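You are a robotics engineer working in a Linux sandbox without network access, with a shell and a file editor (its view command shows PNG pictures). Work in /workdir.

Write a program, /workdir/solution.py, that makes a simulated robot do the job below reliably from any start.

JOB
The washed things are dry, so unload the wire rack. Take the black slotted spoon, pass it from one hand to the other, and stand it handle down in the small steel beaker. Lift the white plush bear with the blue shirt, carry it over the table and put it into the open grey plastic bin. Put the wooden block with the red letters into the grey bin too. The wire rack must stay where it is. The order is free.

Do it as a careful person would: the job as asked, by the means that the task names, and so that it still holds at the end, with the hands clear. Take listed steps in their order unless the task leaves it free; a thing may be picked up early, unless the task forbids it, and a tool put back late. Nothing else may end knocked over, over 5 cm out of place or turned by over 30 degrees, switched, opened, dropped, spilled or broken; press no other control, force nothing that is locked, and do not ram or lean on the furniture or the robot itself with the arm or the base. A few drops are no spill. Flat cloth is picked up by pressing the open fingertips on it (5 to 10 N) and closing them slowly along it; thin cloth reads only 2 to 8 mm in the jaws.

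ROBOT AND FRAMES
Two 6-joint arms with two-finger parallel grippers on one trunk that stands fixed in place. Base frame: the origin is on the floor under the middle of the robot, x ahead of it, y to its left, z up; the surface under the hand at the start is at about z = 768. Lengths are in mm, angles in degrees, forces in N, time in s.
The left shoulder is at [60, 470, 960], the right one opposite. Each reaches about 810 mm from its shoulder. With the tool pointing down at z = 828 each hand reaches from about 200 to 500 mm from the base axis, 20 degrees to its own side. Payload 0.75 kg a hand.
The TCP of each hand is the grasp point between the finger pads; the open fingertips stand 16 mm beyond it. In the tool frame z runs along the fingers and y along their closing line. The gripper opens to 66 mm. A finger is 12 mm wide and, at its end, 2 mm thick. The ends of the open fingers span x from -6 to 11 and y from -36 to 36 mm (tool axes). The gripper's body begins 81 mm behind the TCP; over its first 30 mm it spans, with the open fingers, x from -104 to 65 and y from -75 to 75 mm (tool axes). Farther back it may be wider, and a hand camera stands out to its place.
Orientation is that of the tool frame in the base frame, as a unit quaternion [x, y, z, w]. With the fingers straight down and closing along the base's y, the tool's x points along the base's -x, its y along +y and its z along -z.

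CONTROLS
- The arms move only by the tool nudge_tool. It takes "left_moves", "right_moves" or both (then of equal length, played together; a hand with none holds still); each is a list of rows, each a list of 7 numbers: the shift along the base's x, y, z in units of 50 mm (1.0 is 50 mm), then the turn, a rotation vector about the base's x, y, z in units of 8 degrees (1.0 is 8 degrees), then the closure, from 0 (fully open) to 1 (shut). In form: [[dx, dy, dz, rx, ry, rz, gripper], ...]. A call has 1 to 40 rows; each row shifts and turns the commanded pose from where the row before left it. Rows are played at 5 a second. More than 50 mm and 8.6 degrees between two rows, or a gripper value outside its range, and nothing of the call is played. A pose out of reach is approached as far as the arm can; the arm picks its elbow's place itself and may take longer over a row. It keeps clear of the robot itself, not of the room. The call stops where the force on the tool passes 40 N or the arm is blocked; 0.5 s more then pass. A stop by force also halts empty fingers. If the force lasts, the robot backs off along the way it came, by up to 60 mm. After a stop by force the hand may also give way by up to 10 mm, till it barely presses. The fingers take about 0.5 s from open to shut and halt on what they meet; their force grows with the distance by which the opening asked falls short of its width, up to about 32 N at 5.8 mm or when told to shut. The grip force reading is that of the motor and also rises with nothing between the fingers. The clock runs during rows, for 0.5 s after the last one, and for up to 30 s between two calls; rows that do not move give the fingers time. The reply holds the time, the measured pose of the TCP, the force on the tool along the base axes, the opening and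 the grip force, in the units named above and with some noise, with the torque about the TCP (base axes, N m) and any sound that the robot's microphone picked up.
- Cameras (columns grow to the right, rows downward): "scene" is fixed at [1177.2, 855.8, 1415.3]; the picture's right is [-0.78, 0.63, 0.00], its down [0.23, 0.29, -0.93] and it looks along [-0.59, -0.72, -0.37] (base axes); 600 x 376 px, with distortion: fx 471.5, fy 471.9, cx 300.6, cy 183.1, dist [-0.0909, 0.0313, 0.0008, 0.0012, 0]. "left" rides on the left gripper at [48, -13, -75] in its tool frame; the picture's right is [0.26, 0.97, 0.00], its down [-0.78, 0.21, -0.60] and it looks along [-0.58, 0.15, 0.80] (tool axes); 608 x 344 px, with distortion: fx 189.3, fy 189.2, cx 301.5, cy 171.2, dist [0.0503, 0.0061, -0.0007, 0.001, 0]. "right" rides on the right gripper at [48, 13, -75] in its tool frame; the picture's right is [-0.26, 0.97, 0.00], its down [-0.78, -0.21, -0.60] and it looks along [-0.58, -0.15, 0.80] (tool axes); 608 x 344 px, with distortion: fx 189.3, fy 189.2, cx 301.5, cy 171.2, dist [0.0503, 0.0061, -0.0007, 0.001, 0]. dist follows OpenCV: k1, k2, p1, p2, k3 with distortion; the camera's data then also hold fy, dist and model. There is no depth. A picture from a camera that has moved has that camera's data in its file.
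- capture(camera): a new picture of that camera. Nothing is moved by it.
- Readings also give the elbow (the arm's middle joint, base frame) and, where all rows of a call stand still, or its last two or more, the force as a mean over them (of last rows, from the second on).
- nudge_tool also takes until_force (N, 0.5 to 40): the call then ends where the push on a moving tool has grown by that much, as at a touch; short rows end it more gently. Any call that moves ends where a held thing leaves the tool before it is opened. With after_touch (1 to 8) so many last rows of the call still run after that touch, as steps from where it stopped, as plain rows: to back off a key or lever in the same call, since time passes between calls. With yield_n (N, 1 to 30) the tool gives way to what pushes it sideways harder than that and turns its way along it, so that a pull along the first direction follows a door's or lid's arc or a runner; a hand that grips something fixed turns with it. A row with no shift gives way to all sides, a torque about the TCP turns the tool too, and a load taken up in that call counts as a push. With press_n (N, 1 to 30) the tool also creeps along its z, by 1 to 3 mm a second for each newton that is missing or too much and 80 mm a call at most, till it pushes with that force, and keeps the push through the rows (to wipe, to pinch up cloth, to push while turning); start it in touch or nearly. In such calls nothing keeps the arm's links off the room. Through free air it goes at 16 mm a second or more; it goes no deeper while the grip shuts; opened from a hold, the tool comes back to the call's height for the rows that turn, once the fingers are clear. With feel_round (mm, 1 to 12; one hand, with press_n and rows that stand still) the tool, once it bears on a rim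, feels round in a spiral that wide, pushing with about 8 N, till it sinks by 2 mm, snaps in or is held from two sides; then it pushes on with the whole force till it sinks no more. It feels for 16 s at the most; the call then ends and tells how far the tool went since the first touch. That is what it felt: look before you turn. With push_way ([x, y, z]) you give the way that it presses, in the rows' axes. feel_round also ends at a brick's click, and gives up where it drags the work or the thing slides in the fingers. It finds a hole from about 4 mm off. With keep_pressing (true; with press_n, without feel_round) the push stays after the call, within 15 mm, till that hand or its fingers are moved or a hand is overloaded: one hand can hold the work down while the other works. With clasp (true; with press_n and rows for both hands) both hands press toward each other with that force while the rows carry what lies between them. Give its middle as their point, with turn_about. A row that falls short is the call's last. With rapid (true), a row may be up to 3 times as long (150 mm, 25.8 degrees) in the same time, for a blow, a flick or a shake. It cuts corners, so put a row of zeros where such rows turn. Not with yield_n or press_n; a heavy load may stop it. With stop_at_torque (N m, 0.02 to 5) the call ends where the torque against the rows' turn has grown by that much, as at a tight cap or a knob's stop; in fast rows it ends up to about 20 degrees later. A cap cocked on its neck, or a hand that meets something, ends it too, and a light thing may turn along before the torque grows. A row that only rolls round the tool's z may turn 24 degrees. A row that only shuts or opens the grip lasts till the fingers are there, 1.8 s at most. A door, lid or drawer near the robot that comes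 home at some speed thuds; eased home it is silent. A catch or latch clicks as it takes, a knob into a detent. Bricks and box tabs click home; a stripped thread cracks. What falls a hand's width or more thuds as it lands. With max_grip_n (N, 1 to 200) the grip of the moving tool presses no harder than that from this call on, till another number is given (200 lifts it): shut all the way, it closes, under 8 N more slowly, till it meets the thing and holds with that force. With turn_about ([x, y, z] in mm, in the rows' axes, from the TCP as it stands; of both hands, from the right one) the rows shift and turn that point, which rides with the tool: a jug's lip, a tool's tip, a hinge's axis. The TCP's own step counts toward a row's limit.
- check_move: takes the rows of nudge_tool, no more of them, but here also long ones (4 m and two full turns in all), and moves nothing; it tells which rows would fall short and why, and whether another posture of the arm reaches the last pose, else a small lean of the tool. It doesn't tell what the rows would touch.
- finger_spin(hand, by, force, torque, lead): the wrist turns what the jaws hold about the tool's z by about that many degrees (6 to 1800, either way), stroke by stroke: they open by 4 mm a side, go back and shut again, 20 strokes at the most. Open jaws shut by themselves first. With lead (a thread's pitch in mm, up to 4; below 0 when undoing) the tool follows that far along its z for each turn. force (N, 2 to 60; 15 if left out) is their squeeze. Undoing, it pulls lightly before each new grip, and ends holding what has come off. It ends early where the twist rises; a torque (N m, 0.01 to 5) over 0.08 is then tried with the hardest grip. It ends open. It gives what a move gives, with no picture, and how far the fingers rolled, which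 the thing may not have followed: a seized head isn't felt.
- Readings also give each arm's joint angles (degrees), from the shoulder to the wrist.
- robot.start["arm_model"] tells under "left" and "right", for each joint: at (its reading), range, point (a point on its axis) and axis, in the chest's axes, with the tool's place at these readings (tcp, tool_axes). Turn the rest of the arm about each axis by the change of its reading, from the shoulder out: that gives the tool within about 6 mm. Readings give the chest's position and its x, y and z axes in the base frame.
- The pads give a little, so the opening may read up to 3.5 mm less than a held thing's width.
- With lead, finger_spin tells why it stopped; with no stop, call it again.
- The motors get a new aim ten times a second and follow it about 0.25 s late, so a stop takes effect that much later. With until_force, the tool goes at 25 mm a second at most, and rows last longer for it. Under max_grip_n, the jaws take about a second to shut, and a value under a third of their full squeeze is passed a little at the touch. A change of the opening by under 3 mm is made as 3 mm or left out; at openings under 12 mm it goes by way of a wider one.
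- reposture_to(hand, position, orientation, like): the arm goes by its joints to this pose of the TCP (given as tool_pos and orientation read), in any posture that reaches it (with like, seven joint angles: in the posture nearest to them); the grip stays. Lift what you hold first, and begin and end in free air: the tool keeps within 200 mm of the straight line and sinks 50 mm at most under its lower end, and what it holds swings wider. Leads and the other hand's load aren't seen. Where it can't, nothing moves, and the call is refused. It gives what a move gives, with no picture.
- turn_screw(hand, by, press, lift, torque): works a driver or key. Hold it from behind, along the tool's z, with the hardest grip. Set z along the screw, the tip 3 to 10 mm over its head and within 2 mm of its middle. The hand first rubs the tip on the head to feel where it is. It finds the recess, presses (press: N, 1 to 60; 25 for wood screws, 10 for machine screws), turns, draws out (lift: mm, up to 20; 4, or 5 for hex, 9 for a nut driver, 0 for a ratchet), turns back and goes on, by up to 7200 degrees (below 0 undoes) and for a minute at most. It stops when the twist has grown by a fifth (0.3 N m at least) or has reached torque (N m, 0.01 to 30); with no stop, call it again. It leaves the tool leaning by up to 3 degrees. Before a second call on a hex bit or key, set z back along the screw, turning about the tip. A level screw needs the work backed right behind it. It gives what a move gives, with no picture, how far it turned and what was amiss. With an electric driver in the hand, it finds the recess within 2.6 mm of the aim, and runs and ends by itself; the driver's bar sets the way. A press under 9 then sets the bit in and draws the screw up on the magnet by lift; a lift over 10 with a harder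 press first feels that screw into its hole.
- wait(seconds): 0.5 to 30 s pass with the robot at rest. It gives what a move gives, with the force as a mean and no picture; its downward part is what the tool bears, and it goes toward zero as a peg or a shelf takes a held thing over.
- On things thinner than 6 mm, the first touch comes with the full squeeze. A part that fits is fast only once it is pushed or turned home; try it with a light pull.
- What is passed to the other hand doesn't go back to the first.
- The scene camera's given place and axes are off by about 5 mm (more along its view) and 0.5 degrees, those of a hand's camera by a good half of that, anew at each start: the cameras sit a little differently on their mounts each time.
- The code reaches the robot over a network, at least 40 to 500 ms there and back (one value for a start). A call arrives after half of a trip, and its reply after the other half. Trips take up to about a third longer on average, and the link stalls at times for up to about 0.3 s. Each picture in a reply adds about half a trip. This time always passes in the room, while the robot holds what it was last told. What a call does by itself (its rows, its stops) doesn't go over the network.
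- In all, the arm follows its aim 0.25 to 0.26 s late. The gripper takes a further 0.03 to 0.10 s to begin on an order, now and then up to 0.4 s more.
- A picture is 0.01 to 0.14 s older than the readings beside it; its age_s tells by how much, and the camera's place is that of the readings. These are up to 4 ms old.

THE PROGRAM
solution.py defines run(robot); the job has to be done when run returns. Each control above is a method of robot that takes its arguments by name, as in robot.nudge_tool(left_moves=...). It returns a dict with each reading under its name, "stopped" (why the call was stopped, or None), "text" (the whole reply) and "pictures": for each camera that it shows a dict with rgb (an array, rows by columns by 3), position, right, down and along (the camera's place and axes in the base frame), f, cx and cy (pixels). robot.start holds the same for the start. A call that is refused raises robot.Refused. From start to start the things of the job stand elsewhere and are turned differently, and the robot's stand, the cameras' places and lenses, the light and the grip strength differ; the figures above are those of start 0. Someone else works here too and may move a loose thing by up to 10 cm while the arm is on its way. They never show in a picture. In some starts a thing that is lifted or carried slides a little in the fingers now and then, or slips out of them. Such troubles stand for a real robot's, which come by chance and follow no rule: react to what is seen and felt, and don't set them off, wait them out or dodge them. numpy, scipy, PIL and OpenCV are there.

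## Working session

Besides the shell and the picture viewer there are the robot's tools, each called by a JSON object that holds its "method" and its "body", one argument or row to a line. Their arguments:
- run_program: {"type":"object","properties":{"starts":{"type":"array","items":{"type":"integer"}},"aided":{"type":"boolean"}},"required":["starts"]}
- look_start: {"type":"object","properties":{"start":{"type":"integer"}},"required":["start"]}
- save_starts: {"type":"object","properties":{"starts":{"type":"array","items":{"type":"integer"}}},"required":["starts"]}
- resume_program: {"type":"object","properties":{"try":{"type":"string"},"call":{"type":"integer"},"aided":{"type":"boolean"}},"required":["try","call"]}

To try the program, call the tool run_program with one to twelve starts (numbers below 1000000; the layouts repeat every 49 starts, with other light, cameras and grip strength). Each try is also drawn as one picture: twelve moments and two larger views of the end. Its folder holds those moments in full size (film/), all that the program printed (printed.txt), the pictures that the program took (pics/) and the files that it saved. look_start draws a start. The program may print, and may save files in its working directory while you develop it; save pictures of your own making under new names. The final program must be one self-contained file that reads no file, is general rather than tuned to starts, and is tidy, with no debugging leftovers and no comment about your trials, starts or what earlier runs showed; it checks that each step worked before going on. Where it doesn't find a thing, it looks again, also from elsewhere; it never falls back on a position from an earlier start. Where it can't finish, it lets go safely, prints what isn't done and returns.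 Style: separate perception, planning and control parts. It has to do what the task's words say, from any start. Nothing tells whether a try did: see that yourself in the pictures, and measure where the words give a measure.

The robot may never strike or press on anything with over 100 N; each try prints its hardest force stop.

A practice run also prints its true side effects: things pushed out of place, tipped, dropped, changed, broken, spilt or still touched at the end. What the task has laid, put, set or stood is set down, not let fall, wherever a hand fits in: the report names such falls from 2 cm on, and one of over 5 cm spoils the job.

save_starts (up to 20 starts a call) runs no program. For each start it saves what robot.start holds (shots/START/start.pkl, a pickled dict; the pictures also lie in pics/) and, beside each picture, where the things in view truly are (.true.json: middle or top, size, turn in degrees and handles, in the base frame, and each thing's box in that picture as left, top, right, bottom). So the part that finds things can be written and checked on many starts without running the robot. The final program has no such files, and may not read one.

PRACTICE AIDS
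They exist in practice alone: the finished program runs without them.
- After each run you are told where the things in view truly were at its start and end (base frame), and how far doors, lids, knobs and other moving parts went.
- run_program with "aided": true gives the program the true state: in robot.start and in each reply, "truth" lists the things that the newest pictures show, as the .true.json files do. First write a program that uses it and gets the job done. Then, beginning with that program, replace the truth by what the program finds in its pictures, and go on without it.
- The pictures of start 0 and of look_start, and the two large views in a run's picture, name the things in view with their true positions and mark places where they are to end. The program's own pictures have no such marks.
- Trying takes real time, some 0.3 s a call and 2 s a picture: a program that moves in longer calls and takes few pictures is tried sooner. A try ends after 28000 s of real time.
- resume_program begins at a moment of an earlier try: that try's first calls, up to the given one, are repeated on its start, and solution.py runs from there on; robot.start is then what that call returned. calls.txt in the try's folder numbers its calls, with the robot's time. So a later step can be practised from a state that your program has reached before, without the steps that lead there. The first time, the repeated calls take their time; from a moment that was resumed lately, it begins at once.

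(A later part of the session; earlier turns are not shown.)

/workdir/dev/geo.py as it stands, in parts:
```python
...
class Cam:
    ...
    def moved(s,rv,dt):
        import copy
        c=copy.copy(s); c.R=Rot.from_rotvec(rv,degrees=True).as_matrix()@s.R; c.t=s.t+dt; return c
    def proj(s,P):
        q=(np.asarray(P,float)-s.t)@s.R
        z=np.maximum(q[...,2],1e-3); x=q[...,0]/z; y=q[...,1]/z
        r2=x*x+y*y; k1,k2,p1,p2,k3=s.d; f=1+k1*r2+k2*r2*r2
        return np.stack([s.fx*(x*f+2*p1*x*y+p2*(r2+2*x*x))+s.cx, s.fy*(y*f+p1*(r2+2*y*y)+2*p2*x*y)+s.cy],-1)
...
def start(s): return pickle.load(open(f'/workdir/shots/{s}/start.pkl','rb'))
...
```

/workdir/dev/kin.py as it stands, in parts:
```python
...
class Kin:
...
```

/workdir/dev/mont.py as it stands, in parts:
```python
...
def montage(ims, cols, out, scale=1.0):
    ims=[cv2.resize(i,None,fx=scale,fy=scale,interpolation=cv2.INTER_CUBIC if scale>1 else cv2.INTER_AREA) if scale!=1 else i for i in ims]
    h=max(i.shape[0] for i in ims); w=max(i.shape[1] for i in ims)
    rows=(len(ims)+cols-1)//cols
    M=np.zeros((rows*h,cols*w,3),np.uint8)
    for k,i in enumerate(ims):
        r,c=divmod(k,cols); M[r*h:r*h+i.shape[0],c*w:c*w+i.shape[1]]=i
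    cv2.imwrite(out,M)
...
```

View /workdir/view/a.png

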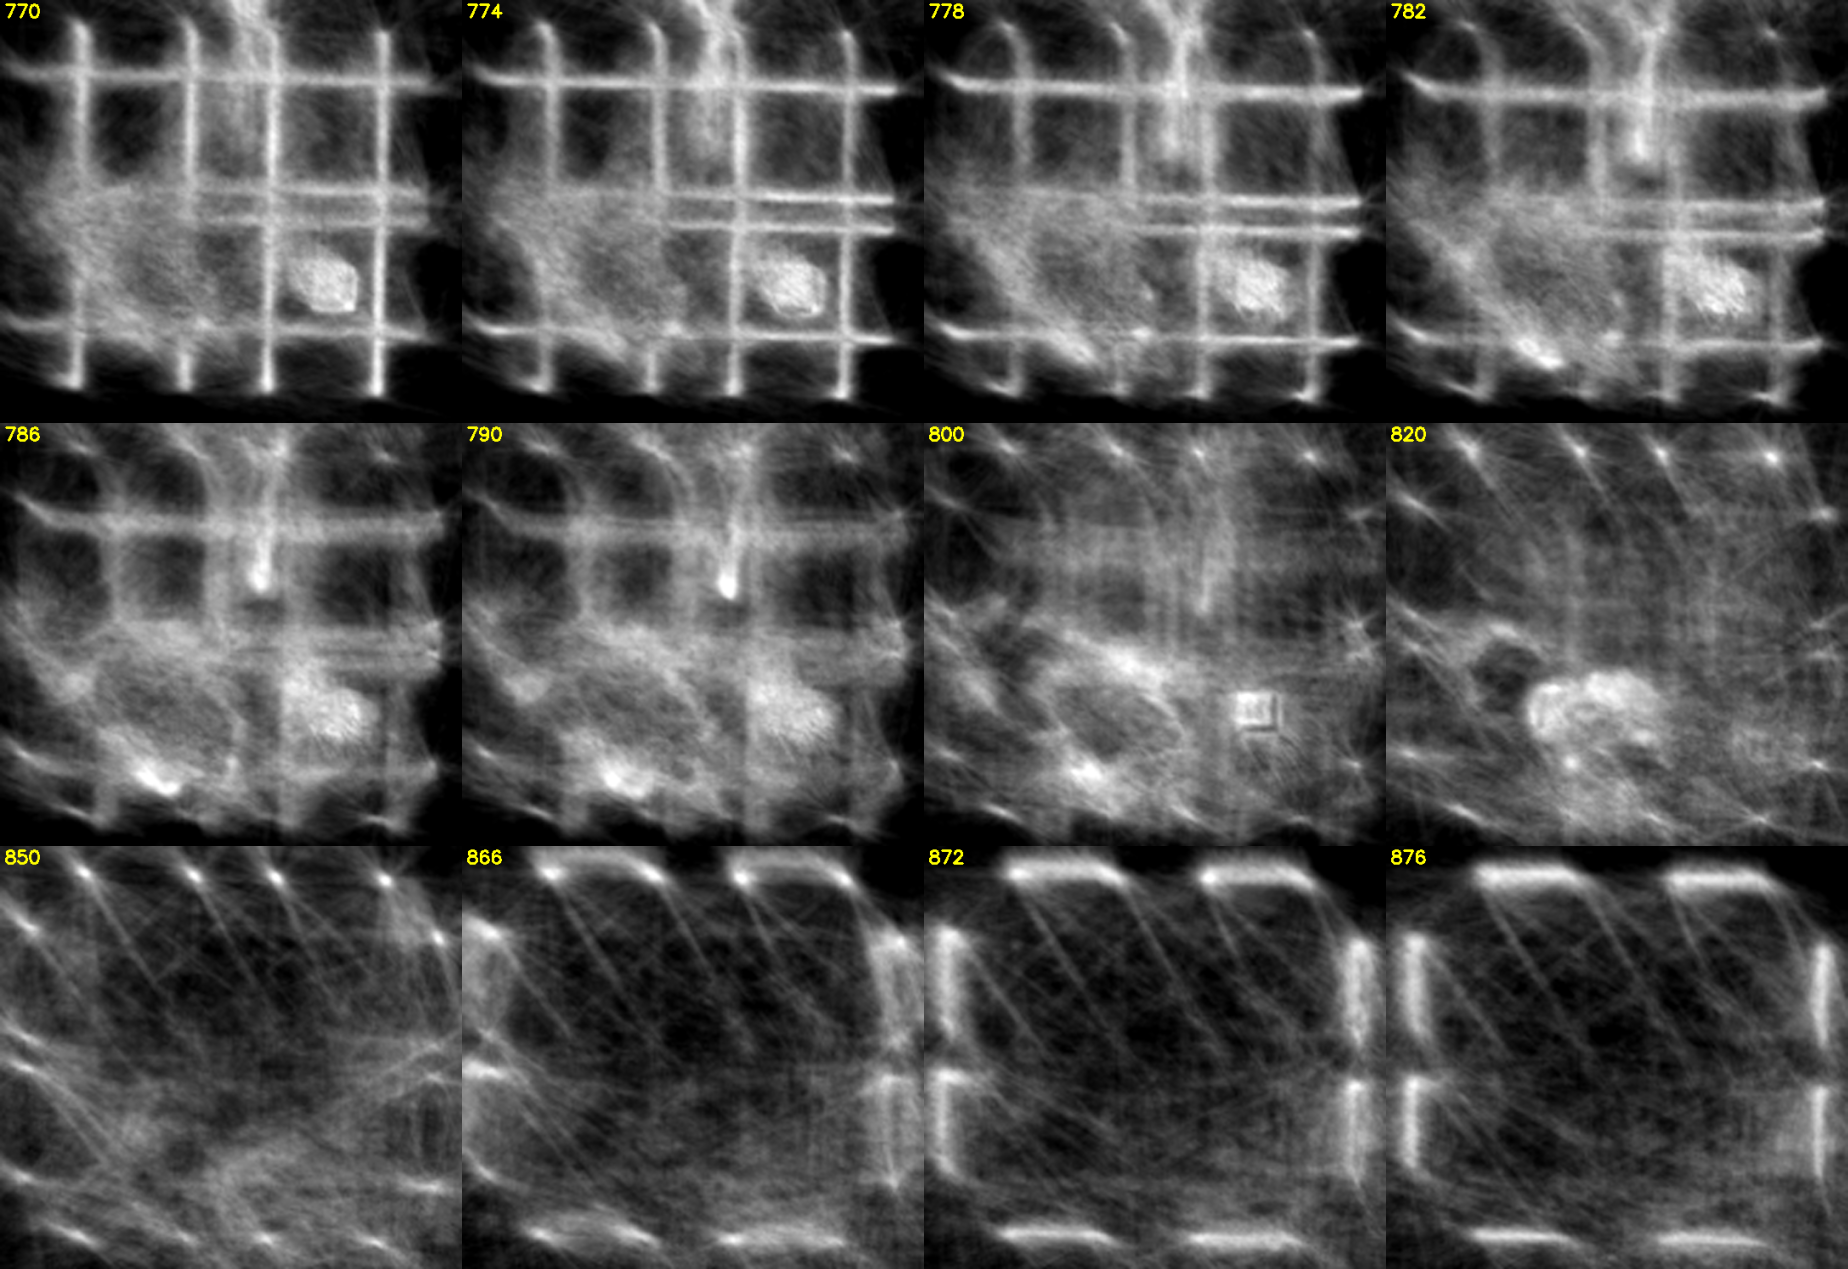

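```bash
cd /workdir; cat > dev/rackfit.py <<'E'
import sys; sys.path.insert(0,'/workdir/dev')
from geo import *
from scipy.ndimage import map_coordinates
PAR=dict(a1=32,a2=118.5,ax=143.5,az=2.5,atop=108,b1=12,b2=98,by=161,bz=7.5,btop=108,r=15.,r0=5.)
def rounded(V,rad,step):
    V=np.array(V,float); n=len(V); out=[]
    for i in range(n):
        a,b,c,d=V[i-1],V[i],V[(i+1)%n],V[(i+2)%n]; u=(b-a)/np.linalg.norm(b-a); v=(c-b)/np.linalg.norm(c-b); r=rad[i]; r2=rad[(i+1)%n]
        m=3 if i%4 in(1,2) else 1
        for t in (np.arange(m)+.5)/m*np.pi/2: out.append((b-r*u+r*v+r*(u*np.sin(t)-v*np.cos(t)),u*np.cos(t)+v*np.sin(t)))
        L=np.linalg.norm(c-b)-r-r2; m=step[i]
        for t in (np.arange(m)+.5)/m: out.append((b+v*(r+t*L),v))
    return out
def rack(p=PAR):
    out=[]
    for sg in(-1,1):
        for k in 'ab':
            u1,u2=sg*p[k+'1'],sg*p[k+'2']; L=p['ax' if k=='a' else 'by']; z0=p[k+'z']; z1=p[k+'top']
            V=[(L,u1,z0),(L,u1,z1),(L,u2,z1),(L,u2,z0),(-L,u2,z0),(-L,u2,z1),(-L,u1,z1),(-L,u1,z0)]
            if k=='b': V=[(b,a,c) for a,b,c in V]
            out+=rounded(V,[p['r0'],p['r'],p['r'],p['r0']]*2,[9,6,9,30]*2)
    return np.array([o[0] for o in out]),np.array([o[1] for o in out])
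def place(P,T,rk):
    r=Rot.from_euler('z',rk[2],degrees=True); return r.apply(P)+[rk[0],rk[1],768],r.apply(T)
def greyness(rgb):
    f=cv2.GaussianBlur(rgb.astype(np.float32),(0,0),0.7)+12
    return np.log(f[...,2]/f[...,0])
def ridge_maps(rgb,sig):
    g=greyness(rgb); g=cv2.morphologyEx(g,cv2.MORPH_TOPHAT,cv2.getStructuringElement(cv2.MORPH_ELLIPSE,(13,13))); g=np.minimum(g,0.5)
    g=cv2.GaussianBlur(g,(0,0),sig)
    return np.stack([cv2.Sobel(g,cv2.CV_32F,2,0)/4,cv2.Sobel(g,cv2.CV_32F,1,1)/4,cv2.Sobel(g,cv2.CV_32F,0,2)/4],-1)*-sig**2
_fm={}
def finger_mask(h):
    if h not in _fm:
        S=np.stack([start(s)['pictures'][h]['rgb'][...,0] for s in range(60)])
        m=(np.percentile(S,75,axis=0)<60).astype(np.uint8)
        m=cv2.morphologyEx(m,cv2.MORPH_OPEN,np.ones((3,3)))
        _fm[h]=cv2.dilate(m,np.ones((17,17)))>0
    return _fm[h]
def about(c,x,piv):
    r=Rot.from_rotvec(x[:3],degrees=True); return c.moved(x[:3],r.apply(c.t-piv)+piv-c.t+x[3:])
def vis(c,P,T,mask,m=2):
    uv=c.proj(P); t=c.proj(P+T)-uv; t/=np.linalg.norm(t,axis=1,keepdims=True)+1e-9; n=np.c_[-t[:,1],t[:,0]]
    H,W=mask.shape; ok=((P-c.t)@c.R[:,2]>30)&(uv[:,0]>m)&(uv[:,0]<W-1-m)&(uv[:,1]>m)&(uv[:,1]<H-1-m)
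    ok[ok]=~mask[uv[ok,1].round().astype(int),uv[ok,0].round().astype(int)] if m>=0 else True
    return uv,n,ok
def resp(Hm,uv,n):
    h=cv2.remap(Hm,uv[...,0].astype(np.float32),uv[...,1].astype(np.float32),cv2.INTER_LINEAR)
    return h[...,0]*n[...,0]**2+2*h[...,1]*n[...,0]*n[...,1]+h[...,2]*n[...,1]**2
def coarse(c,P,T,mask,piv):
    Hm=ridge_maps(c.rgb,3.0); Hm[mask]=0
    uv,n,ok=vis(c,P,T,mask,-25); P=P[ok][::2]; n=n[ok][::2]; uv=uv[ok][::2]
    J=np.stack([about(c,e,piv).proj(P)-uv for e in np.eye(6)])
    g=np.arange(-9,9.1,1.0); G=np.stack(np.meshgrid(g,g,g),-1).reshape(-1,3)
    U=uv+np.einsum('gk,kpi->gpi',G,J[:3]); sc=np.clip(resp(Hm,U,n[None]),0,0.05).sum(1)
    best=[]
    for i in np.argsort(-sc)[:300]:
        if all(np.abs(G[i]-b).max()>2 for b in best): best.append(G[i])
        if len(best)==4: break
    return [np.r_[b,0,0,0] for b in best]
def matches(c,Hm,P,T,mask,span):
    uv,n,ok=vis(c,P,T,mask); i=np.flatnonzero(ok); o=np.arange(-span,span+.01,.25)
    U=uv[i,None]+o[None,:,None]*n[i,None]; r=resp(Hm,U,n[i,None]); k=(r*np.exp(-.5*(o/span)**2)).argmax(1); v=r[np.arange(len(i)),k]
    g=(k>0)&(k<len(o)-1)&(v>0.015)
    return i[g],U[np.arange(len(i)),k][g],n[i][g],np.minimum(v[g]/0.06,1),len(i)
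def refine(c,x,P,T,mask,piv,Hs):
    for span,Hm in [(8,Hs[0]),(6,Hs[0]),(5,Hs[1]),(4,Hs[1]),(3,Hs[1]),(2.5,Hs[1]),(2.5,Hs[1])]:
        i,U,n,w,N=matches(about(c,x,piv),Hm,P,T,mask,span)
        f=lambda x:((about(c,x,piv).proj(P[i])-U)*n).sum(1)
        for it in range(3):
            r=f(x); J=np.stack([(f(x+e*.1)-r)/.1 for e in np.eye(6)],1); ww=w/(1+(r/(span/4))**2)
            pr=np.diag(1/np.array([5,5,5,10,10,10.])**2)
            x=x-np.linalg.solve(J.T@(J*ww[:,None])+pr,J.T@(ww*r)+pr@x)
    r=f(x); return x,(w*np.exp(-r**2/2)).sum(),N,np.sqrt((ww*r*r).sum()/ww.sum()),(i,U,n,w)
def fit(c,P,T,mask,piv):
    Hs=[ridge_maps(c.rgb,2.5),ridge_maps(c.rgb,1.5)]
    return max((refine(c,x,P,T,mask,piv,Hs) for x in coarse(c,P,T,mask,piv)),key=lambda r:r[1])
def draw(c,P,sc=1.5):
    im=cv2.resize(c.rgb[...,::-1],None,fx=sc,fy=sc,interpolation=cv2.INTER_CUBIC)
    ok=(P-c.t)@c.R[:,2]>30
    for u in (c.proj(P[ok])+.5)*sc-.5:
        if abs(u).max()<3000: cv2.circle(im,tuple(np.round(u).astype(int)),1,(0,255,0),-1)
    return im
def shots(run):
    L=pickle.load(open(run+'/log.pkl','rb')); last=None
    rk=[t for t in L[0][1]['truth'] if t['name']=='wire rack'][0]['centre']
    for tag,r in L:
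        if 'left_tool_pos' in r: last=r
        for h in('left','right'):
            if h in r.get('pictures',{}): yield h,r['pictures'][h],last,(rk[0],rk[1],-1.0)
if __name__=='__main__':
    from mont import montage
    P0,T0=rack(); ims=[]; out=[]
    for run in sys.argv[1:]:
        for h,p,r,rk in shots(run):
            c=Cam(p); P,T=place(P0,T0,rk); piv=np.array(r[h+'_tool_pos'])
            x,sc,N,rms,m=fit(c,P,T,finger_mask(h),piv); out.append((run,h,p,r,rk,x,sc,N,m))
            R=Rot.from_quat(r[h+'_orientation'])
            print(run[-7:],h[0],np.array(r[h+'_joint angles'])[[0,1,3,4,5,6]].round(),'rot(tool)',R.inv().apply(x[:3]).round(1),'dp',x[3:].round(1),'%d/%d %.2f'%(sc,N,rms))
            ims.append(draw(about(c,x,piv),P,1))
    pickle.dump(out,open('/workdir/dev/fits.pkl','wb'))
    montage(ims[:12],3,'/workdir/view/a.png')
E
time python3 dev/rackfit.py runs/005_start1 runs/005_start9 runs/004_start0
```

```text
_start1 l [ 56.  41.  34.   0. 106.  56.] rot(tool) [0.1 1.7 0.2] dp [ 1.6  6.  -1.2] 179/262 0.32
_start1 r [29. -2. 87.  0. 95. 29.] rot(tool) [ 4.1 -4.3 -3.7] dp [3.5 3.  5.3] 156/264 0.43
_start1 r [ 51.  26.  48.   0. 106.  51.] rot(tool) [ 2.1 -4.9 -2.9] dp [ 3.6  9.5 -0.1] 220/343 0.33
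_start1 r [54. 20. 78.  0. 83. 54.] rot(tool) [ 1.9 -4.9 -4.9] dp [ 5.7  7.4 -1.2] 211/347 0.37
_start1 r [60. 20. 88. -0. 74. 60.] rot(tool) [ 1.2 -4.8 -5.4] dp [ 5.4  8.  -1.5] 206/342 0.37
_start1 r [ 76.  13. 104. -23.  61.  86.] rot(tool) [-1.8 -4.5 -6.5] dp [ 1.  12.3  3.7] 184/335 0.43
_start1 r [ 66.  11.  94. -20.  69.  71.] rot(tool) [-0.2 -4.8 -5.8] dp [ 3.7 12.5  4.9] 222/357 0.43
_start1 r [ 56.  17.  88. -19.  65.  62.] rot(tool) [-0.1 -4.3 -6.1] dp [ 2.6 10.5  6. ] 181/283 0.41
_start1 r [ 44.  18.  93. -12.  58.  50.] rot(tool) [ 1.1 -4.9 -6.6] dp [1.2 9.9 2.8] 116/202 0.42
_start1 r [ 39.   8. 103.   3.  51.  -7.] rot(tool) [ 3.7 -1.8 -7.1] dp [ 1.2  7.8 -1.2] 151/268 0.41
_start1 r [45.  7. 94.  0. 70.  0.] rot(tool) [ 4.  -1.9 -5.4] dp [ 5.   4.9 -1. ] 201/351 0.41
_start1 r [ 55.  10. 103.  -2.  56.  11.] rot(tool) [ 3.2 -1.8 -6.5] dp [3.2 9.6 1.9] 195/329 0.42
_start1 r [ 39.   7. 111.  21.  53. -62.] rot(tool) [ 2.2  2.7 -7.2] dp [ 1.9  4.3 -3.8] 170/275 0.35
_start1 r [ 25.   7.  97.  21.  69. -72.] rot(tool) [ 2.   3.2 -5.9] dp [ 2.7  1.6 -6.1] 212/338 0.36
_start1 r [   2.   11.  116.   52.   64. -118.] rot(tool) [-2.8  4.6 -5.7] dp [-3.8  2.4 -9.5] 198/407 0.41
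_start1 r [ 23.  11. 101.  25.  56. -64.] rot(tool) [ 1.3  2.5 -6.7] dp [ 3.9  3.1 -5.6] 167/307 0.39
_start1 r [ 71. -19. 142. -48.  34.  76.] rot(tool) [-1.9 -2.8 -7.8] dp [-6.2 15.1  7.4] 243/433 0.50
_start1 r [54. 24. 70. -1. 86. 99.] rot(tool) [-1.9 -5.3 -4.5] dp [ 4.1  8.5 -1.4] 215/355 0.37
_start1 l [57. 43. 43. -3. 74. 13.] rot(tool) [ 1.2  1.2 -0.8] dp [ 3.4  4.5 -1.8] 181/292 0.40
_start1 l [66. 45. 46. -3. 80. 21.] rot(tool) [ 1.3  1.5 -0.4] dp [ 3.3  4.7 -0.1] 209/355 0.43
_start1 l [ 56.  33.  71.  14.  63. -39.] rot(tool) [ 1.5  0.  -0.9] dp [0.6 1.  0.2] 206/338 0.43
_start1 l [ 48.  37.  50.  15.  80. -43.] rot(tool) [ 1.7 -0.7 -0.4] dp [0.7 4.3 0.2] 216/365 0.37
_start1 l [ 34.  24.  97.  55.  48. -90.] rot(tool) [ 0.6 -1.2 -1.4] dp [ 1.9 -0.6  3.6] 188/410 0.40
_start1 l [ 46.  38.  57.  14.  65. -33.] rot(tool) [ 1.8 -0.1 -1. ] dp [2.6 3.6 0. ] 187/317 0.37
_start1 l [ 81.  20.  95. -43.  46.  75.] rot(tool) [-1.7  1.9 -1.4] dp [ 6.5  4.4 -0.4] 247/409 0.44
_start9 l [ 61.  21.  54.   0. 106.  61.] rot(tool) [-0.6  1.4 -0.3] dp [1.7 7.9 4.5] 203/345 0.38
_start9 r [40.  3. 86.  0. 92. 39.] rot(tool) [-0.4  1.4  1.6] dp [-3.1 -3.   1.2] 203/286 0.35
_start9 r [57. 27. 65. -0. 88. 57.] rot(tool) [0.2 1.9 1.8] dp [-1.9 -1.   4.4] 212/345 0.35
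_start9 r [63. 27. 75. -0. 78. 63.] rot(tool) [0.6 1.6 2.1] dp [-1.9  0.3  3.5] 206/350 0.35
_start9 r [ 77.  22.  91. -22.  66.  86.] rot(tool) [0.8 1.5 2.6] dp [-1.  -1.7  2.4] 175/319 0.36
_start9 r [ 68.  20.  82. -20.  73.  72.] rot(tool) [0.6 1.9 2.5] dp [-0.7 -2.3  2.9] 231/365 0.35
_start9 r [ 59.  25.  75. -18.  70.  64.] rot(tool) [0.5 1.4 2.3] dp [-2.9 -1.3  1.5] 185/293 0.41
_start9 r [ 48.  25.  83. -13.  62.  54.] rot(tool) [0.4 0.7 2.5] dp [-4.4 -0.  -0.1] 122/198 0.41
_start9 r [44. 14. 95.  1. 53. -2.] rot(tool) [-0.5  0.8  2.8] dp [-4.4 -1.5  1.7] 176/293 0.43
_start9 r [50. 14. 85. -0. 73.  5.] rot(tool) [-1.1  0.9  2.3] dp [-3.  -3.1  1.2] 216/361 0.39
_start9 r [59. 18. 92. -2. 60. 15.] rot(tool) [-1.   1.6  2.7] dp [-3.  -1.3  4.6] 217/357 0.39
_start9 r [ 44.  13. 103.  19.  53. -55.] rot(tool) [-1.5 -0.5  2.1] dp [-1.5 -2.6  2.3] 167/285 0.33
_start9 r [ 31.  12.  91.  19.  68. -65.] rot(tool) [-1.6 -0.6  2. ] dp [-0.6 -3.2  2.4] 220/369 0.36
_start9 r [  10.   12.  115.   55.   59. -113.] rot(tool) [-1.3 -1.5  1.8] dp [ 3.2 -2.6  3.2] 201/424 0.42
_start9 r [ 29.  14.  95.  23.  55. -57.] rot(tool) [-1.8 -0.7  2.2] dp [-1.2 -3.3  0.4] 180/314 0.37
_start9 r [ 75.  -9. 134. -50.  36.  80.] rot(tool) [0.8 0.7 3.4] dp [ 2.  -3.1  2.8] 255/415 0.44
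_start9 r [ 58.  34.  53.  -1.  93. 102.] rot(tool) [1.4 0.9 1.7] dp [-1.6 -0.2  2.9] 211/328 0.34
_start9 l [67. 48. 38. -0. 94. 67.] rot(tool) [-0.9  1.5 -0.8] dp [3.1 6.  6.4] 224/357 0.33
_start9 l [ 79.  39.  62. -20.  77.  83.] rot(tool) [-1.6  1.3 -1.2] dp [2.3 5.4 4.9] 203/337 0.34
_start9 l [ 57.  49.  41. -12.  82.  58.] rot(tool) [-0.6  1.8 -0.9] dp [1.1 7.  4.2] 120/199 0.41
_start9 l [55. 34. 63. -3. 65. 10.] rot(tool) [ 0.5  1.  -1.2] dp [-0.6  9.5  1.2] 191/300 0.39
_start9 l [59. 39. 43. -2. 90. 14.] rot(tool) [ 0.3  1.3 -1. ] dp [0.5 7.9 3.2] 222/368 0.32
_start9 l [64. 35. 67. -2. 70. 19.] rot(tool) [ 0.6  1.9 -1.1] dp [1.8 7.7 5.4] 207/354 0.40
_start9 l [ 52.  25.  84.  16.  58. -44.] rot(tool) [ 1.7  0.9 -1.5] dp [1.1 6.6 4.5] 196/364 0.38
_start9 l [ 44.  28.  66.  16.  74. -49.] rot(tool) [ 2.1  0.1 -0.9] dp [2.9 9.7 3.6] 215/382 0.33
_start9 l [ 28.  20. 104.  56.  50. -98.] rot(tool) [ 1.5 -1.  -1.3] dp [1.  6.7 3.8] 177/408 0.40
_start9 l [ 42.  30.  71.  17.  60. -39.] rot(tool) [ 1.5  0.9 -1.3] dp [0.2 7.7 3.6] 177/322 0.34
_start9 l [ 79.  12. 107. -45.  42.  78.] rot(tool) [-1.9  1.3 -1.4] dp [5.3 7.5 2.5] 234/406 0.39
_start0 l [54. 27. 58.  0. 96. 54.] rot(tool) [-2.3 -3.2 -3.3] dp [ 4.5 -3.7  0.2] 169/236 0.35
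_start0 r [39. -1. 87. -0. 95. 38.] rot(tool) [-0.4  1.8  0.8] dp [-1.4 -3.4  1.8] 184/345 0.43
_start0 r [48. 25. 58.  0. 98. 48.] rot(tool) [0.4 2.  0.8] dp [ 0.1 -1.8  2.9] 245/382 0.34
_start0 r [ 42.  43.  25.   0. 112.  42.] rot(tool) [-0.   1.4  0.3] dp [-2.3 -3.4  2.8] 210/326 0.36
_start0 r [ 42.  47.  19.   0. 115.  42.] rot(tool) [0.  1.1 0.2] dp [-3.5 -3.9  2.3] 210/321 0.37
_start0 r [50. 23. 65. -6. 88. 50.] rot(tool) [0.7 2.4 1.2] dp [ 1.6 -0.9  2. ] 235/361 0.38
_start0 r [57. 14. 85. -8. 78. 58.] rot(tool) [0.6 1.7 1.3] dp [-0.7 -5.3 -0.8] 215/357 0.34
_start0 r [65.  8. 92. -8. 77. 66.] rot(tool) [1.  2.  1.4] dp [-0.8 -5.3  1.1] 200/351 0.41
_start0 r [ 74.   5. 101. -30.  70.  83.] rot(tool) [1.7 1.5 1.5] dp [ 0.6 -8.1 -2.7] 259/411 0.37
_start0 r [ 28. -12. 119.  20.  51. -42.] rot(tool) [-1.7  0.4  2.3] dp [ 0.7 -4.4  2.5] 254/422 0.39
real	0m7.513s
user	0m7.240s
sys	0m0.803s
```

View /workdir/view/a.png

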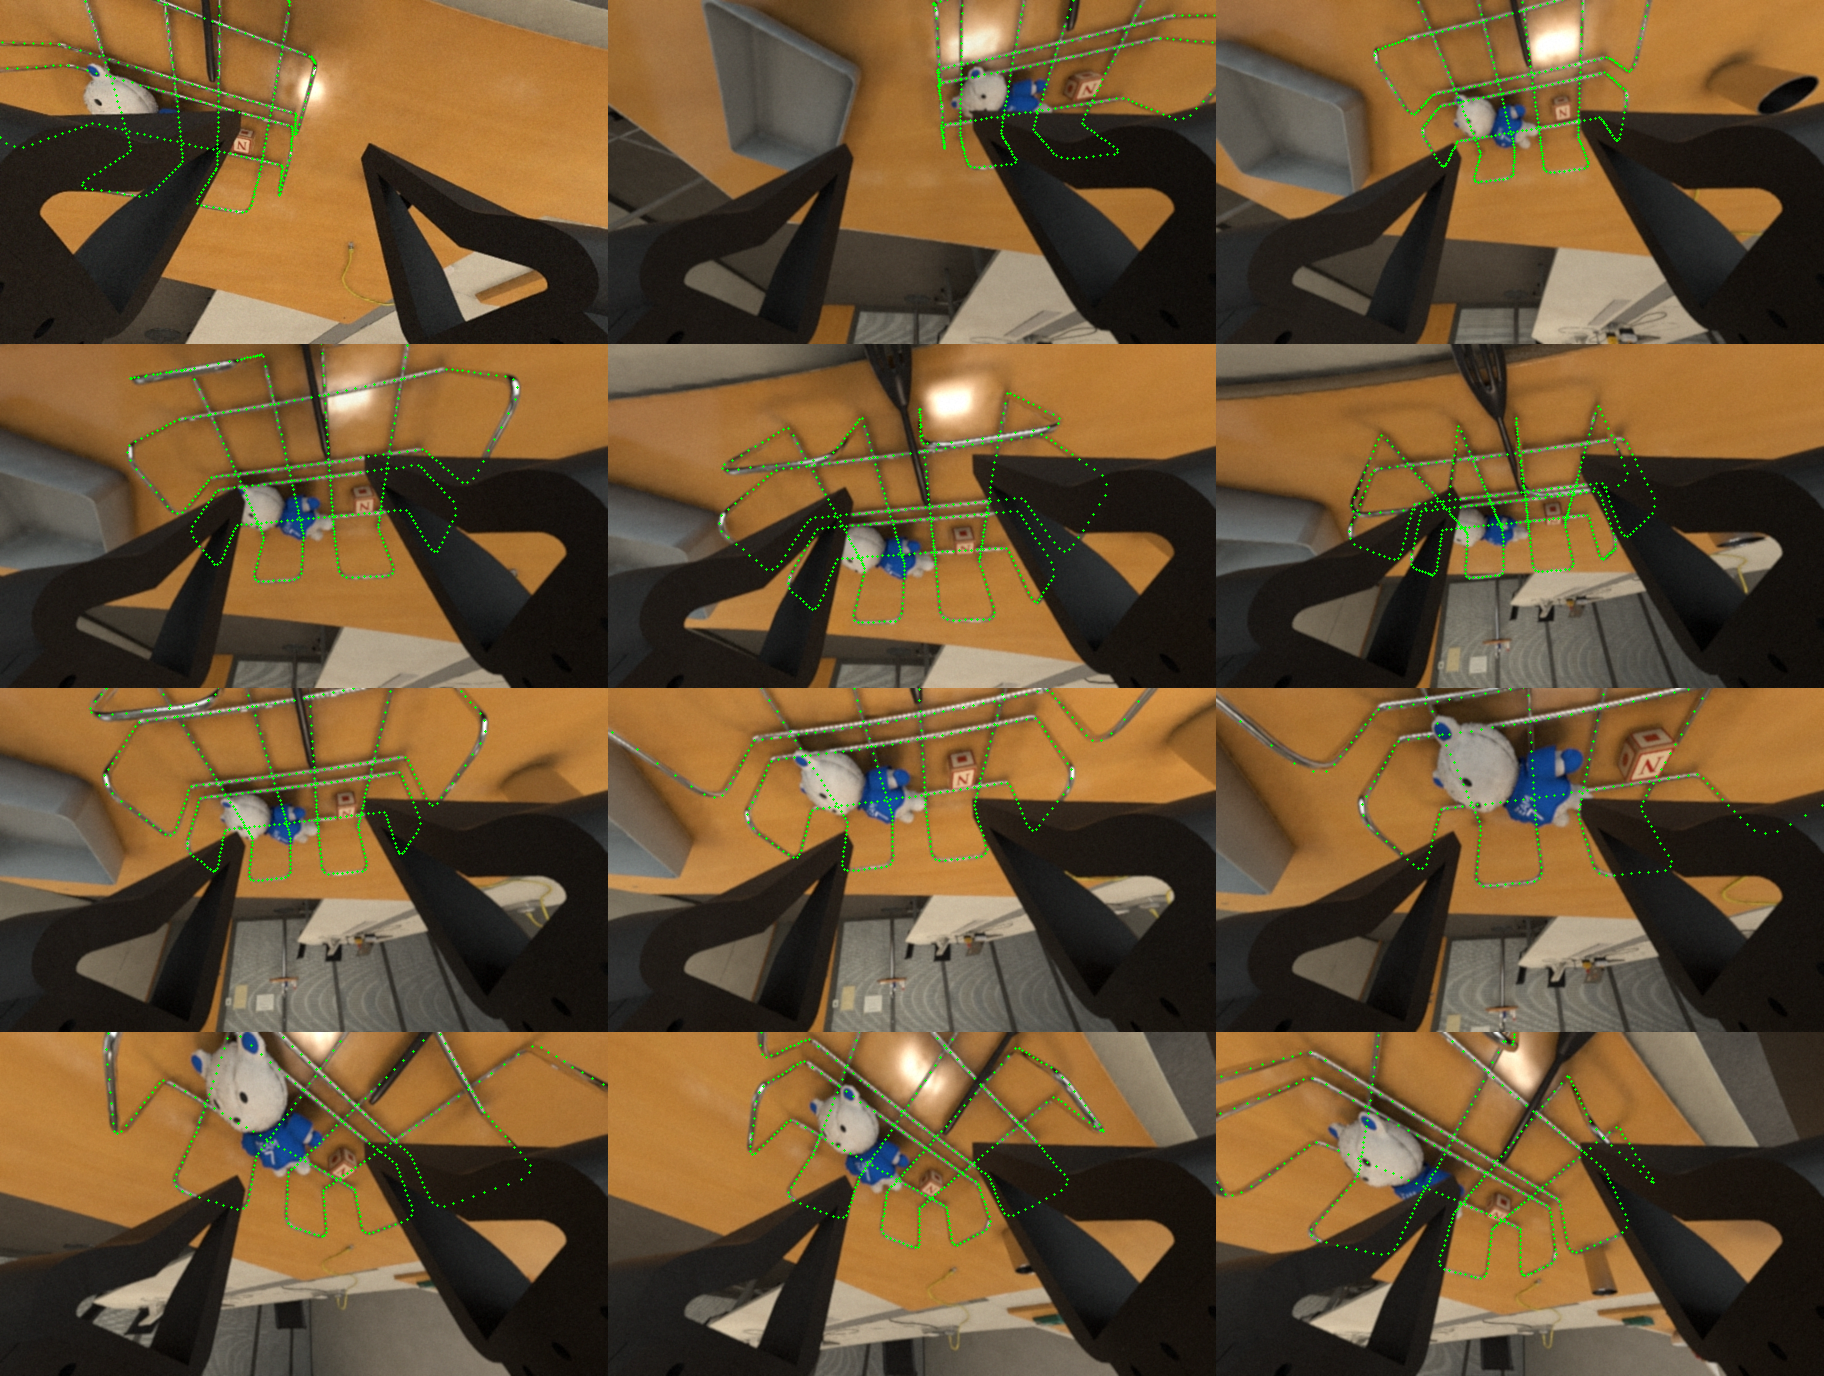

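```bash
cd /workdir; cat > dev/ba.py <<'E'
import sys; sys.path.insert(0,'/workdir/dev')
from rackfit import *
from kin import Kin
from scipy.optimize import least_squares
from scipy.sparse import lil_matrix
F=pickle.load(open('/workdir/dev/fits.pkl','rb'))
keys=[k for k in PAR if k not in('by','az','r0')]
cams=[Cam(f[2]) for f in F]
def res(v):
    p=dict(PAR); p.update(zip(keys,v)); P0,T0=rack(p); out=[]
    for k,(f,c) in enumerate(zip(F,cams)):
        i,U,n,w=f[8]; P,_=place(P0[i],T0[i],f[4]); x=v[len(keys)+6*k:][:6]
        out.append(((about(c,x,np.array(f[3][f[1]+'_tool_pos'])).proj(P)-U)*n).sum(1)*np.sqrt(w))
    return np.concatenate(out)
v=np.r_[[PAR[k] for k in keys],np.concatenate([f[5] for f in F])]
N=sum(len(f[8][0]) for f in F); S=lil_matrix((N,len(v))); S[:,:len(keys)]=1; a=0
for k,f in enumerate(F):
    b=a+len(f[8][0]); S[a:b,len(keys)+6*k:len(keys)+6*k+6]=1; a=b
r=least_squares(res,v,jac_sparsity=S,loss='cauchy',f_scale=0.5,max_nfev=25,x_scale='jac')
print({k:round(float(x),2) for k,x in zip(keys,r.x)},np.median(np.abs(res(v))),np.median(np.abs(r.fun)))
E
time python3 dev/ba.py
```

```text
{'a1': 32.13, 'a2': 118.79, 'ax': 143.7, 'atop': 108.01, 'b1': 12.02, 'b2': 98.47, 'bz': 7.2, 'btop': 108.33, 'r': 17.38} 0.25678783423807694 0.263553047379552
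real	0m3.481s
user	0m6.021s
sys	0m0.124s
```

```bash
cd /workdir; sed -i 's/^PAR=.*/PAR=dict(a1=32.1,a2=118.8,ax=143.7,az=2.5,atop=108,b1=12,b2=98.5,by=161,bz=7.2,btop=108.3,r=17.5,r0=5.)/' dev/rackfit.py; python3 dev/rackfit.py runs/005_start1 runs/005_start9 runs/004_start0 >/dev/null; cat > dev/kfit.py <<'E'
import sys; sys.path.insert(0,'/workdir/dev')
from rackfit import *
from kin import Kin
from scipy.optimize import least_squares
F=pickle.load(open('/workdir/dev/fits.pkl','rb'))
J=[0,1,3,4,5,6]
def axes(k,q):
    pts=k.pt.copy(); ax=k.ax.copy()
    for j in range(6,-1,-1):
        if j==2: continue
        r=Rot.from_rotvec(k.ax[j]/np.linalg.norm(k.ax[j])*(q[j]-k.q0[j]),degrees=True)
        pts[j+1:]=r.apply(pts[j+1:]-k.pt[j])+k.pt[j] if j<6 else pts[7:]
        ax[j+1:]=r.apply(ax[j+1:]) if j<6 else ax[7:]
    return pts[J],ax[J]
groups={}
for f in F: groups.setdefault((f[0],f[1]),[]).append(f)
for (run,h),fs in groups.items():
    if len(fs)<6: continue
    st=pickle.load(open(run+'/log.pkl','rb'))[0][1]; k=Kin(st,h)
    A=[];B=[]
    for f in fs:
        r=f[3]; q=np.array(r[h+'_joint angles']); p=np.array(r[h+'_tool_pos']); R=Rot.from_quat(r[h+'_orientation']).as_matrix()
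        pts,ax=axes(k,q)
        Jq=np.r_[ax.T,np.radians(np.cross(ax,p-pts)).T]
        M=np.zeros((6,6)); M[:3,:3]=R; M[3:,3:]=R
        base=np.zeros((6,6)); base[:3,:3]=np.eye(3); base[3:,3:]=np.eye(3); base[3:,:3]=np.radians(np.cross(np.eye(3),p-k.S)).T
        cm=(p-R[:,2]*100)
        tau=np.array([np.cross(cm-pts[j],[0,0,-1.])@ax[j] for j in range(6)])/np.array([1,500,300,100,100,100])
        A.append(np.c_[Jq,M,base,Jq*tau]); B.append(f[5])
    A=np.array(A);B=np.array(B); W=np.array([1/.2]*3+[1/.8]*3)
    for name,pr in [('q+cam',[5]*6+[.4]*3+[3]*3+[1e-3]*6+[1e-3]*6),('+base',[5]*6+[.4]*3+[3]*3+[1]*3+[3]*3+[1e-3]*6),('+sag',[5]*6+[.4]*3+[3]*3+[1e-3]*6+[2]*6)]:
        a=(A*W[:,None]).reshape(-1,A.shape[2]); b=(B*W).ravel()
        x=np.linalg.solve(a.T@a+np.diag(1/np.array(pr)**2),a.T@b); r=B-A@x
        print(run[-7:],h,name,'rms',np.sqrt((r**2).mean(0)),'q',x[:6].round(1),'cam',x[6:12].round(1),x[12:18].round(1) if name=='+base' else x[18:].round(1) if name=='+sag' else '')
E
python3 dev/kfit.py
```

```text
_start1 left q+cam rms [0.26 0.19 0.13 0.81 1.   0.84] q [-0.9  0.1 -0.2  1.6  1.3 -0.5] cam [ 0.1 -0.   0.  -1.4  0.5  0.3] 
_start1 left +base rms [0.25 0.21 0.13 0.55 0.71 0.42] q [-1.   0.3 -0.4  1.5  1.2 -0.8] cam [-0.  -0.   0.  -1.5  1.1  0.8] [-0.1  0.4  0.  -3.4 -0.6  2.4]
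_start1 left +sag rms [0.24 0.2  0.14 0.74 1.02 0.86] q [-0.9  0.1  0.3  1.7  1.3 -0.5] cam [ 0.1 -0.   0.  -1.3  0.4  0.3] [ 0.  -0.  -0.6  0.1 -0.2  0. ]
_start1 right q+cam rms [0.23 0.3  0.2  1.28 0.93 1.26] q [ 2.2  0.8 -0.7 -4.7 -1.4 -2.1] cam [ 0.  -0.3 -0.  -0.2  0.2 -2.6] 
_start1 right +base rms [0.19 0.29 0.18 1.07 0.87 1.08] q [ 1.8 -0.  -0.4 -4.6 -1.3 -2.4] cam [-0.2 -0.5 -0.  -0.1 -0.4 -3.7] [-0.7  0.3  0.1 -0.1  2.7 -0.3]
_start1 right +sag rms [0.22 0.29 0.17 1.26 0.96 1.24] q [ 2.2  0.9 -1.8 -4.7 -1.3 -2.1] cam [ 0.  -0.4 -0.  -0.5  0.2 -2.8] [ 0.  -0.2  1.2  0.3 -0.4  0.1]
_start9 left q+cam rms [0.21 0.2  0.12 0.82 0.87 1.05] q [-1.   0.3 -0.5  0.9  1.8 -0.1] cam [ 0.4  0.  -0.   1.3 -0.6 -5.7] 
_start9 left +base rms [0.23 0.18 0.13 0.58 0.64 0.54] q [-0.9  0.  -0.1  0.7  1.7 -0.1] cam [ 0.2 -0.  -0.   2.  -0.3 -5.2] [-0.3  0.4  0.   0.7 -1.3  0.2]
_start9 left +sag rms [0.17 0.19 0.14 0.71 0.88 0.94] q [-1.   1.  -0.7  1.   1.9 -0.2] cam [ 0.4 -0.  -0.   1.2 -0.7 -5.7] [ 0.  -0.7  0.2  0.3 -0.6 -0. ]
_start9 right q+cam rms [0.27 0.36 0.2  1.01 0.94 1.53] q [-0.5  0.5 -1.   1.1  1.7  1.3] cam [-0.3  0.1  0.   2.4  0.9 -2.7] 
_start9 right +base rms [0.18 0.26 0.16 0.94 0.78 0.98] q [-0.1 -0.7 -1.1  0.8  1.9  1.7] cam [ 0.1 -0.2  0.   2.5  1.4 -3.5] [-0.5  1.2 -0.   2.7 -1.7 -1.6]
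_start9 right +sag rms [0.26 0.35 0.16 1.09 0.88 1.52] q [-0.5  0.6 -1.6  1.2  1.7  1.3] cam [-0.3 -0.1  0.   2.   0.9 -2.8] [ 0.  -0.2  0.6  0.7 -0.3  0.1]
_start0 right q+cam rms [0.11 0.35 0.09 1.63 1.71 1.21] q [-0.8  0.4 -0.2  1.6  1.2  0.3] cam [ 0.2 -0.2 -0.  -0.3 -0.9 -4.7] 
_start0 right +base rms [0.09 0.29 0.08 1.3  0.86 0.5 ] q [-0.2  0.1 -0.3  1.9  1.6  0.9] cam [-0.  -0.2  0.   2.3  1.1 -3. ] [-0.5 -0.2 -0.   7.9 -5.   1.4]
_start0 right +sag rms [0.16 0.26 0.07 1.53 1.81 1.02] q [-0.7  1.1 -1.   1.7  1.1  0.3] cam [ 0.3 -0.2 -0.  -0.2 -2.  -4.8] [ 0.  -0.6  0.6 -0.3  0.9 -0. ]
```

```bash
cd /workdir; python3 - <<'E'
import sys; sys.path.insert(0,'/workdir/dev')
from geo import *; from mont import montage; from kin import Kin
ims=[]
for h in ['right','left']:
  for s in [1,4,9]:
    im=start(s)['pictures'][h]['rgb'][...,::-1][90:200,200:410]
    ims.append((255*(im/255.)**0.6).astype(np.uint8))
montage(ims,2,'view/a.png',4)
for h in ['left','right']:
    A=[]
    for s in range(60):
        d=start(s); c=Cam(d['pictures'][h]); R=Rot.from_quat(d[h+'_orientation']).as_matrix()
        A.append(np.r_[R.T@(c.t-d[h+'_tool_pos']),(R.T@c.R).T.ravel()])
    print(h,np.mean(A,0).round(4).tolist(),np.std(A,0)[:4])
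E
```

```text
left [48.3026, -12.7755, -75.443, 0.256, 0.9667, -0.0, -0.7757, 0.2054, -0.5967, -0.5768, 0.1528, 0.8025] [0.33 0.35 0.18 0.  ]
right [48.1882, 13.1002, -74.8941, -0.2562, 0.9666, -0.0002, -0.7757, -0.2057, -0.5967, -0.5768, -0.1527, 0.8025] [1.   1.05 0.17 0.  ]
```

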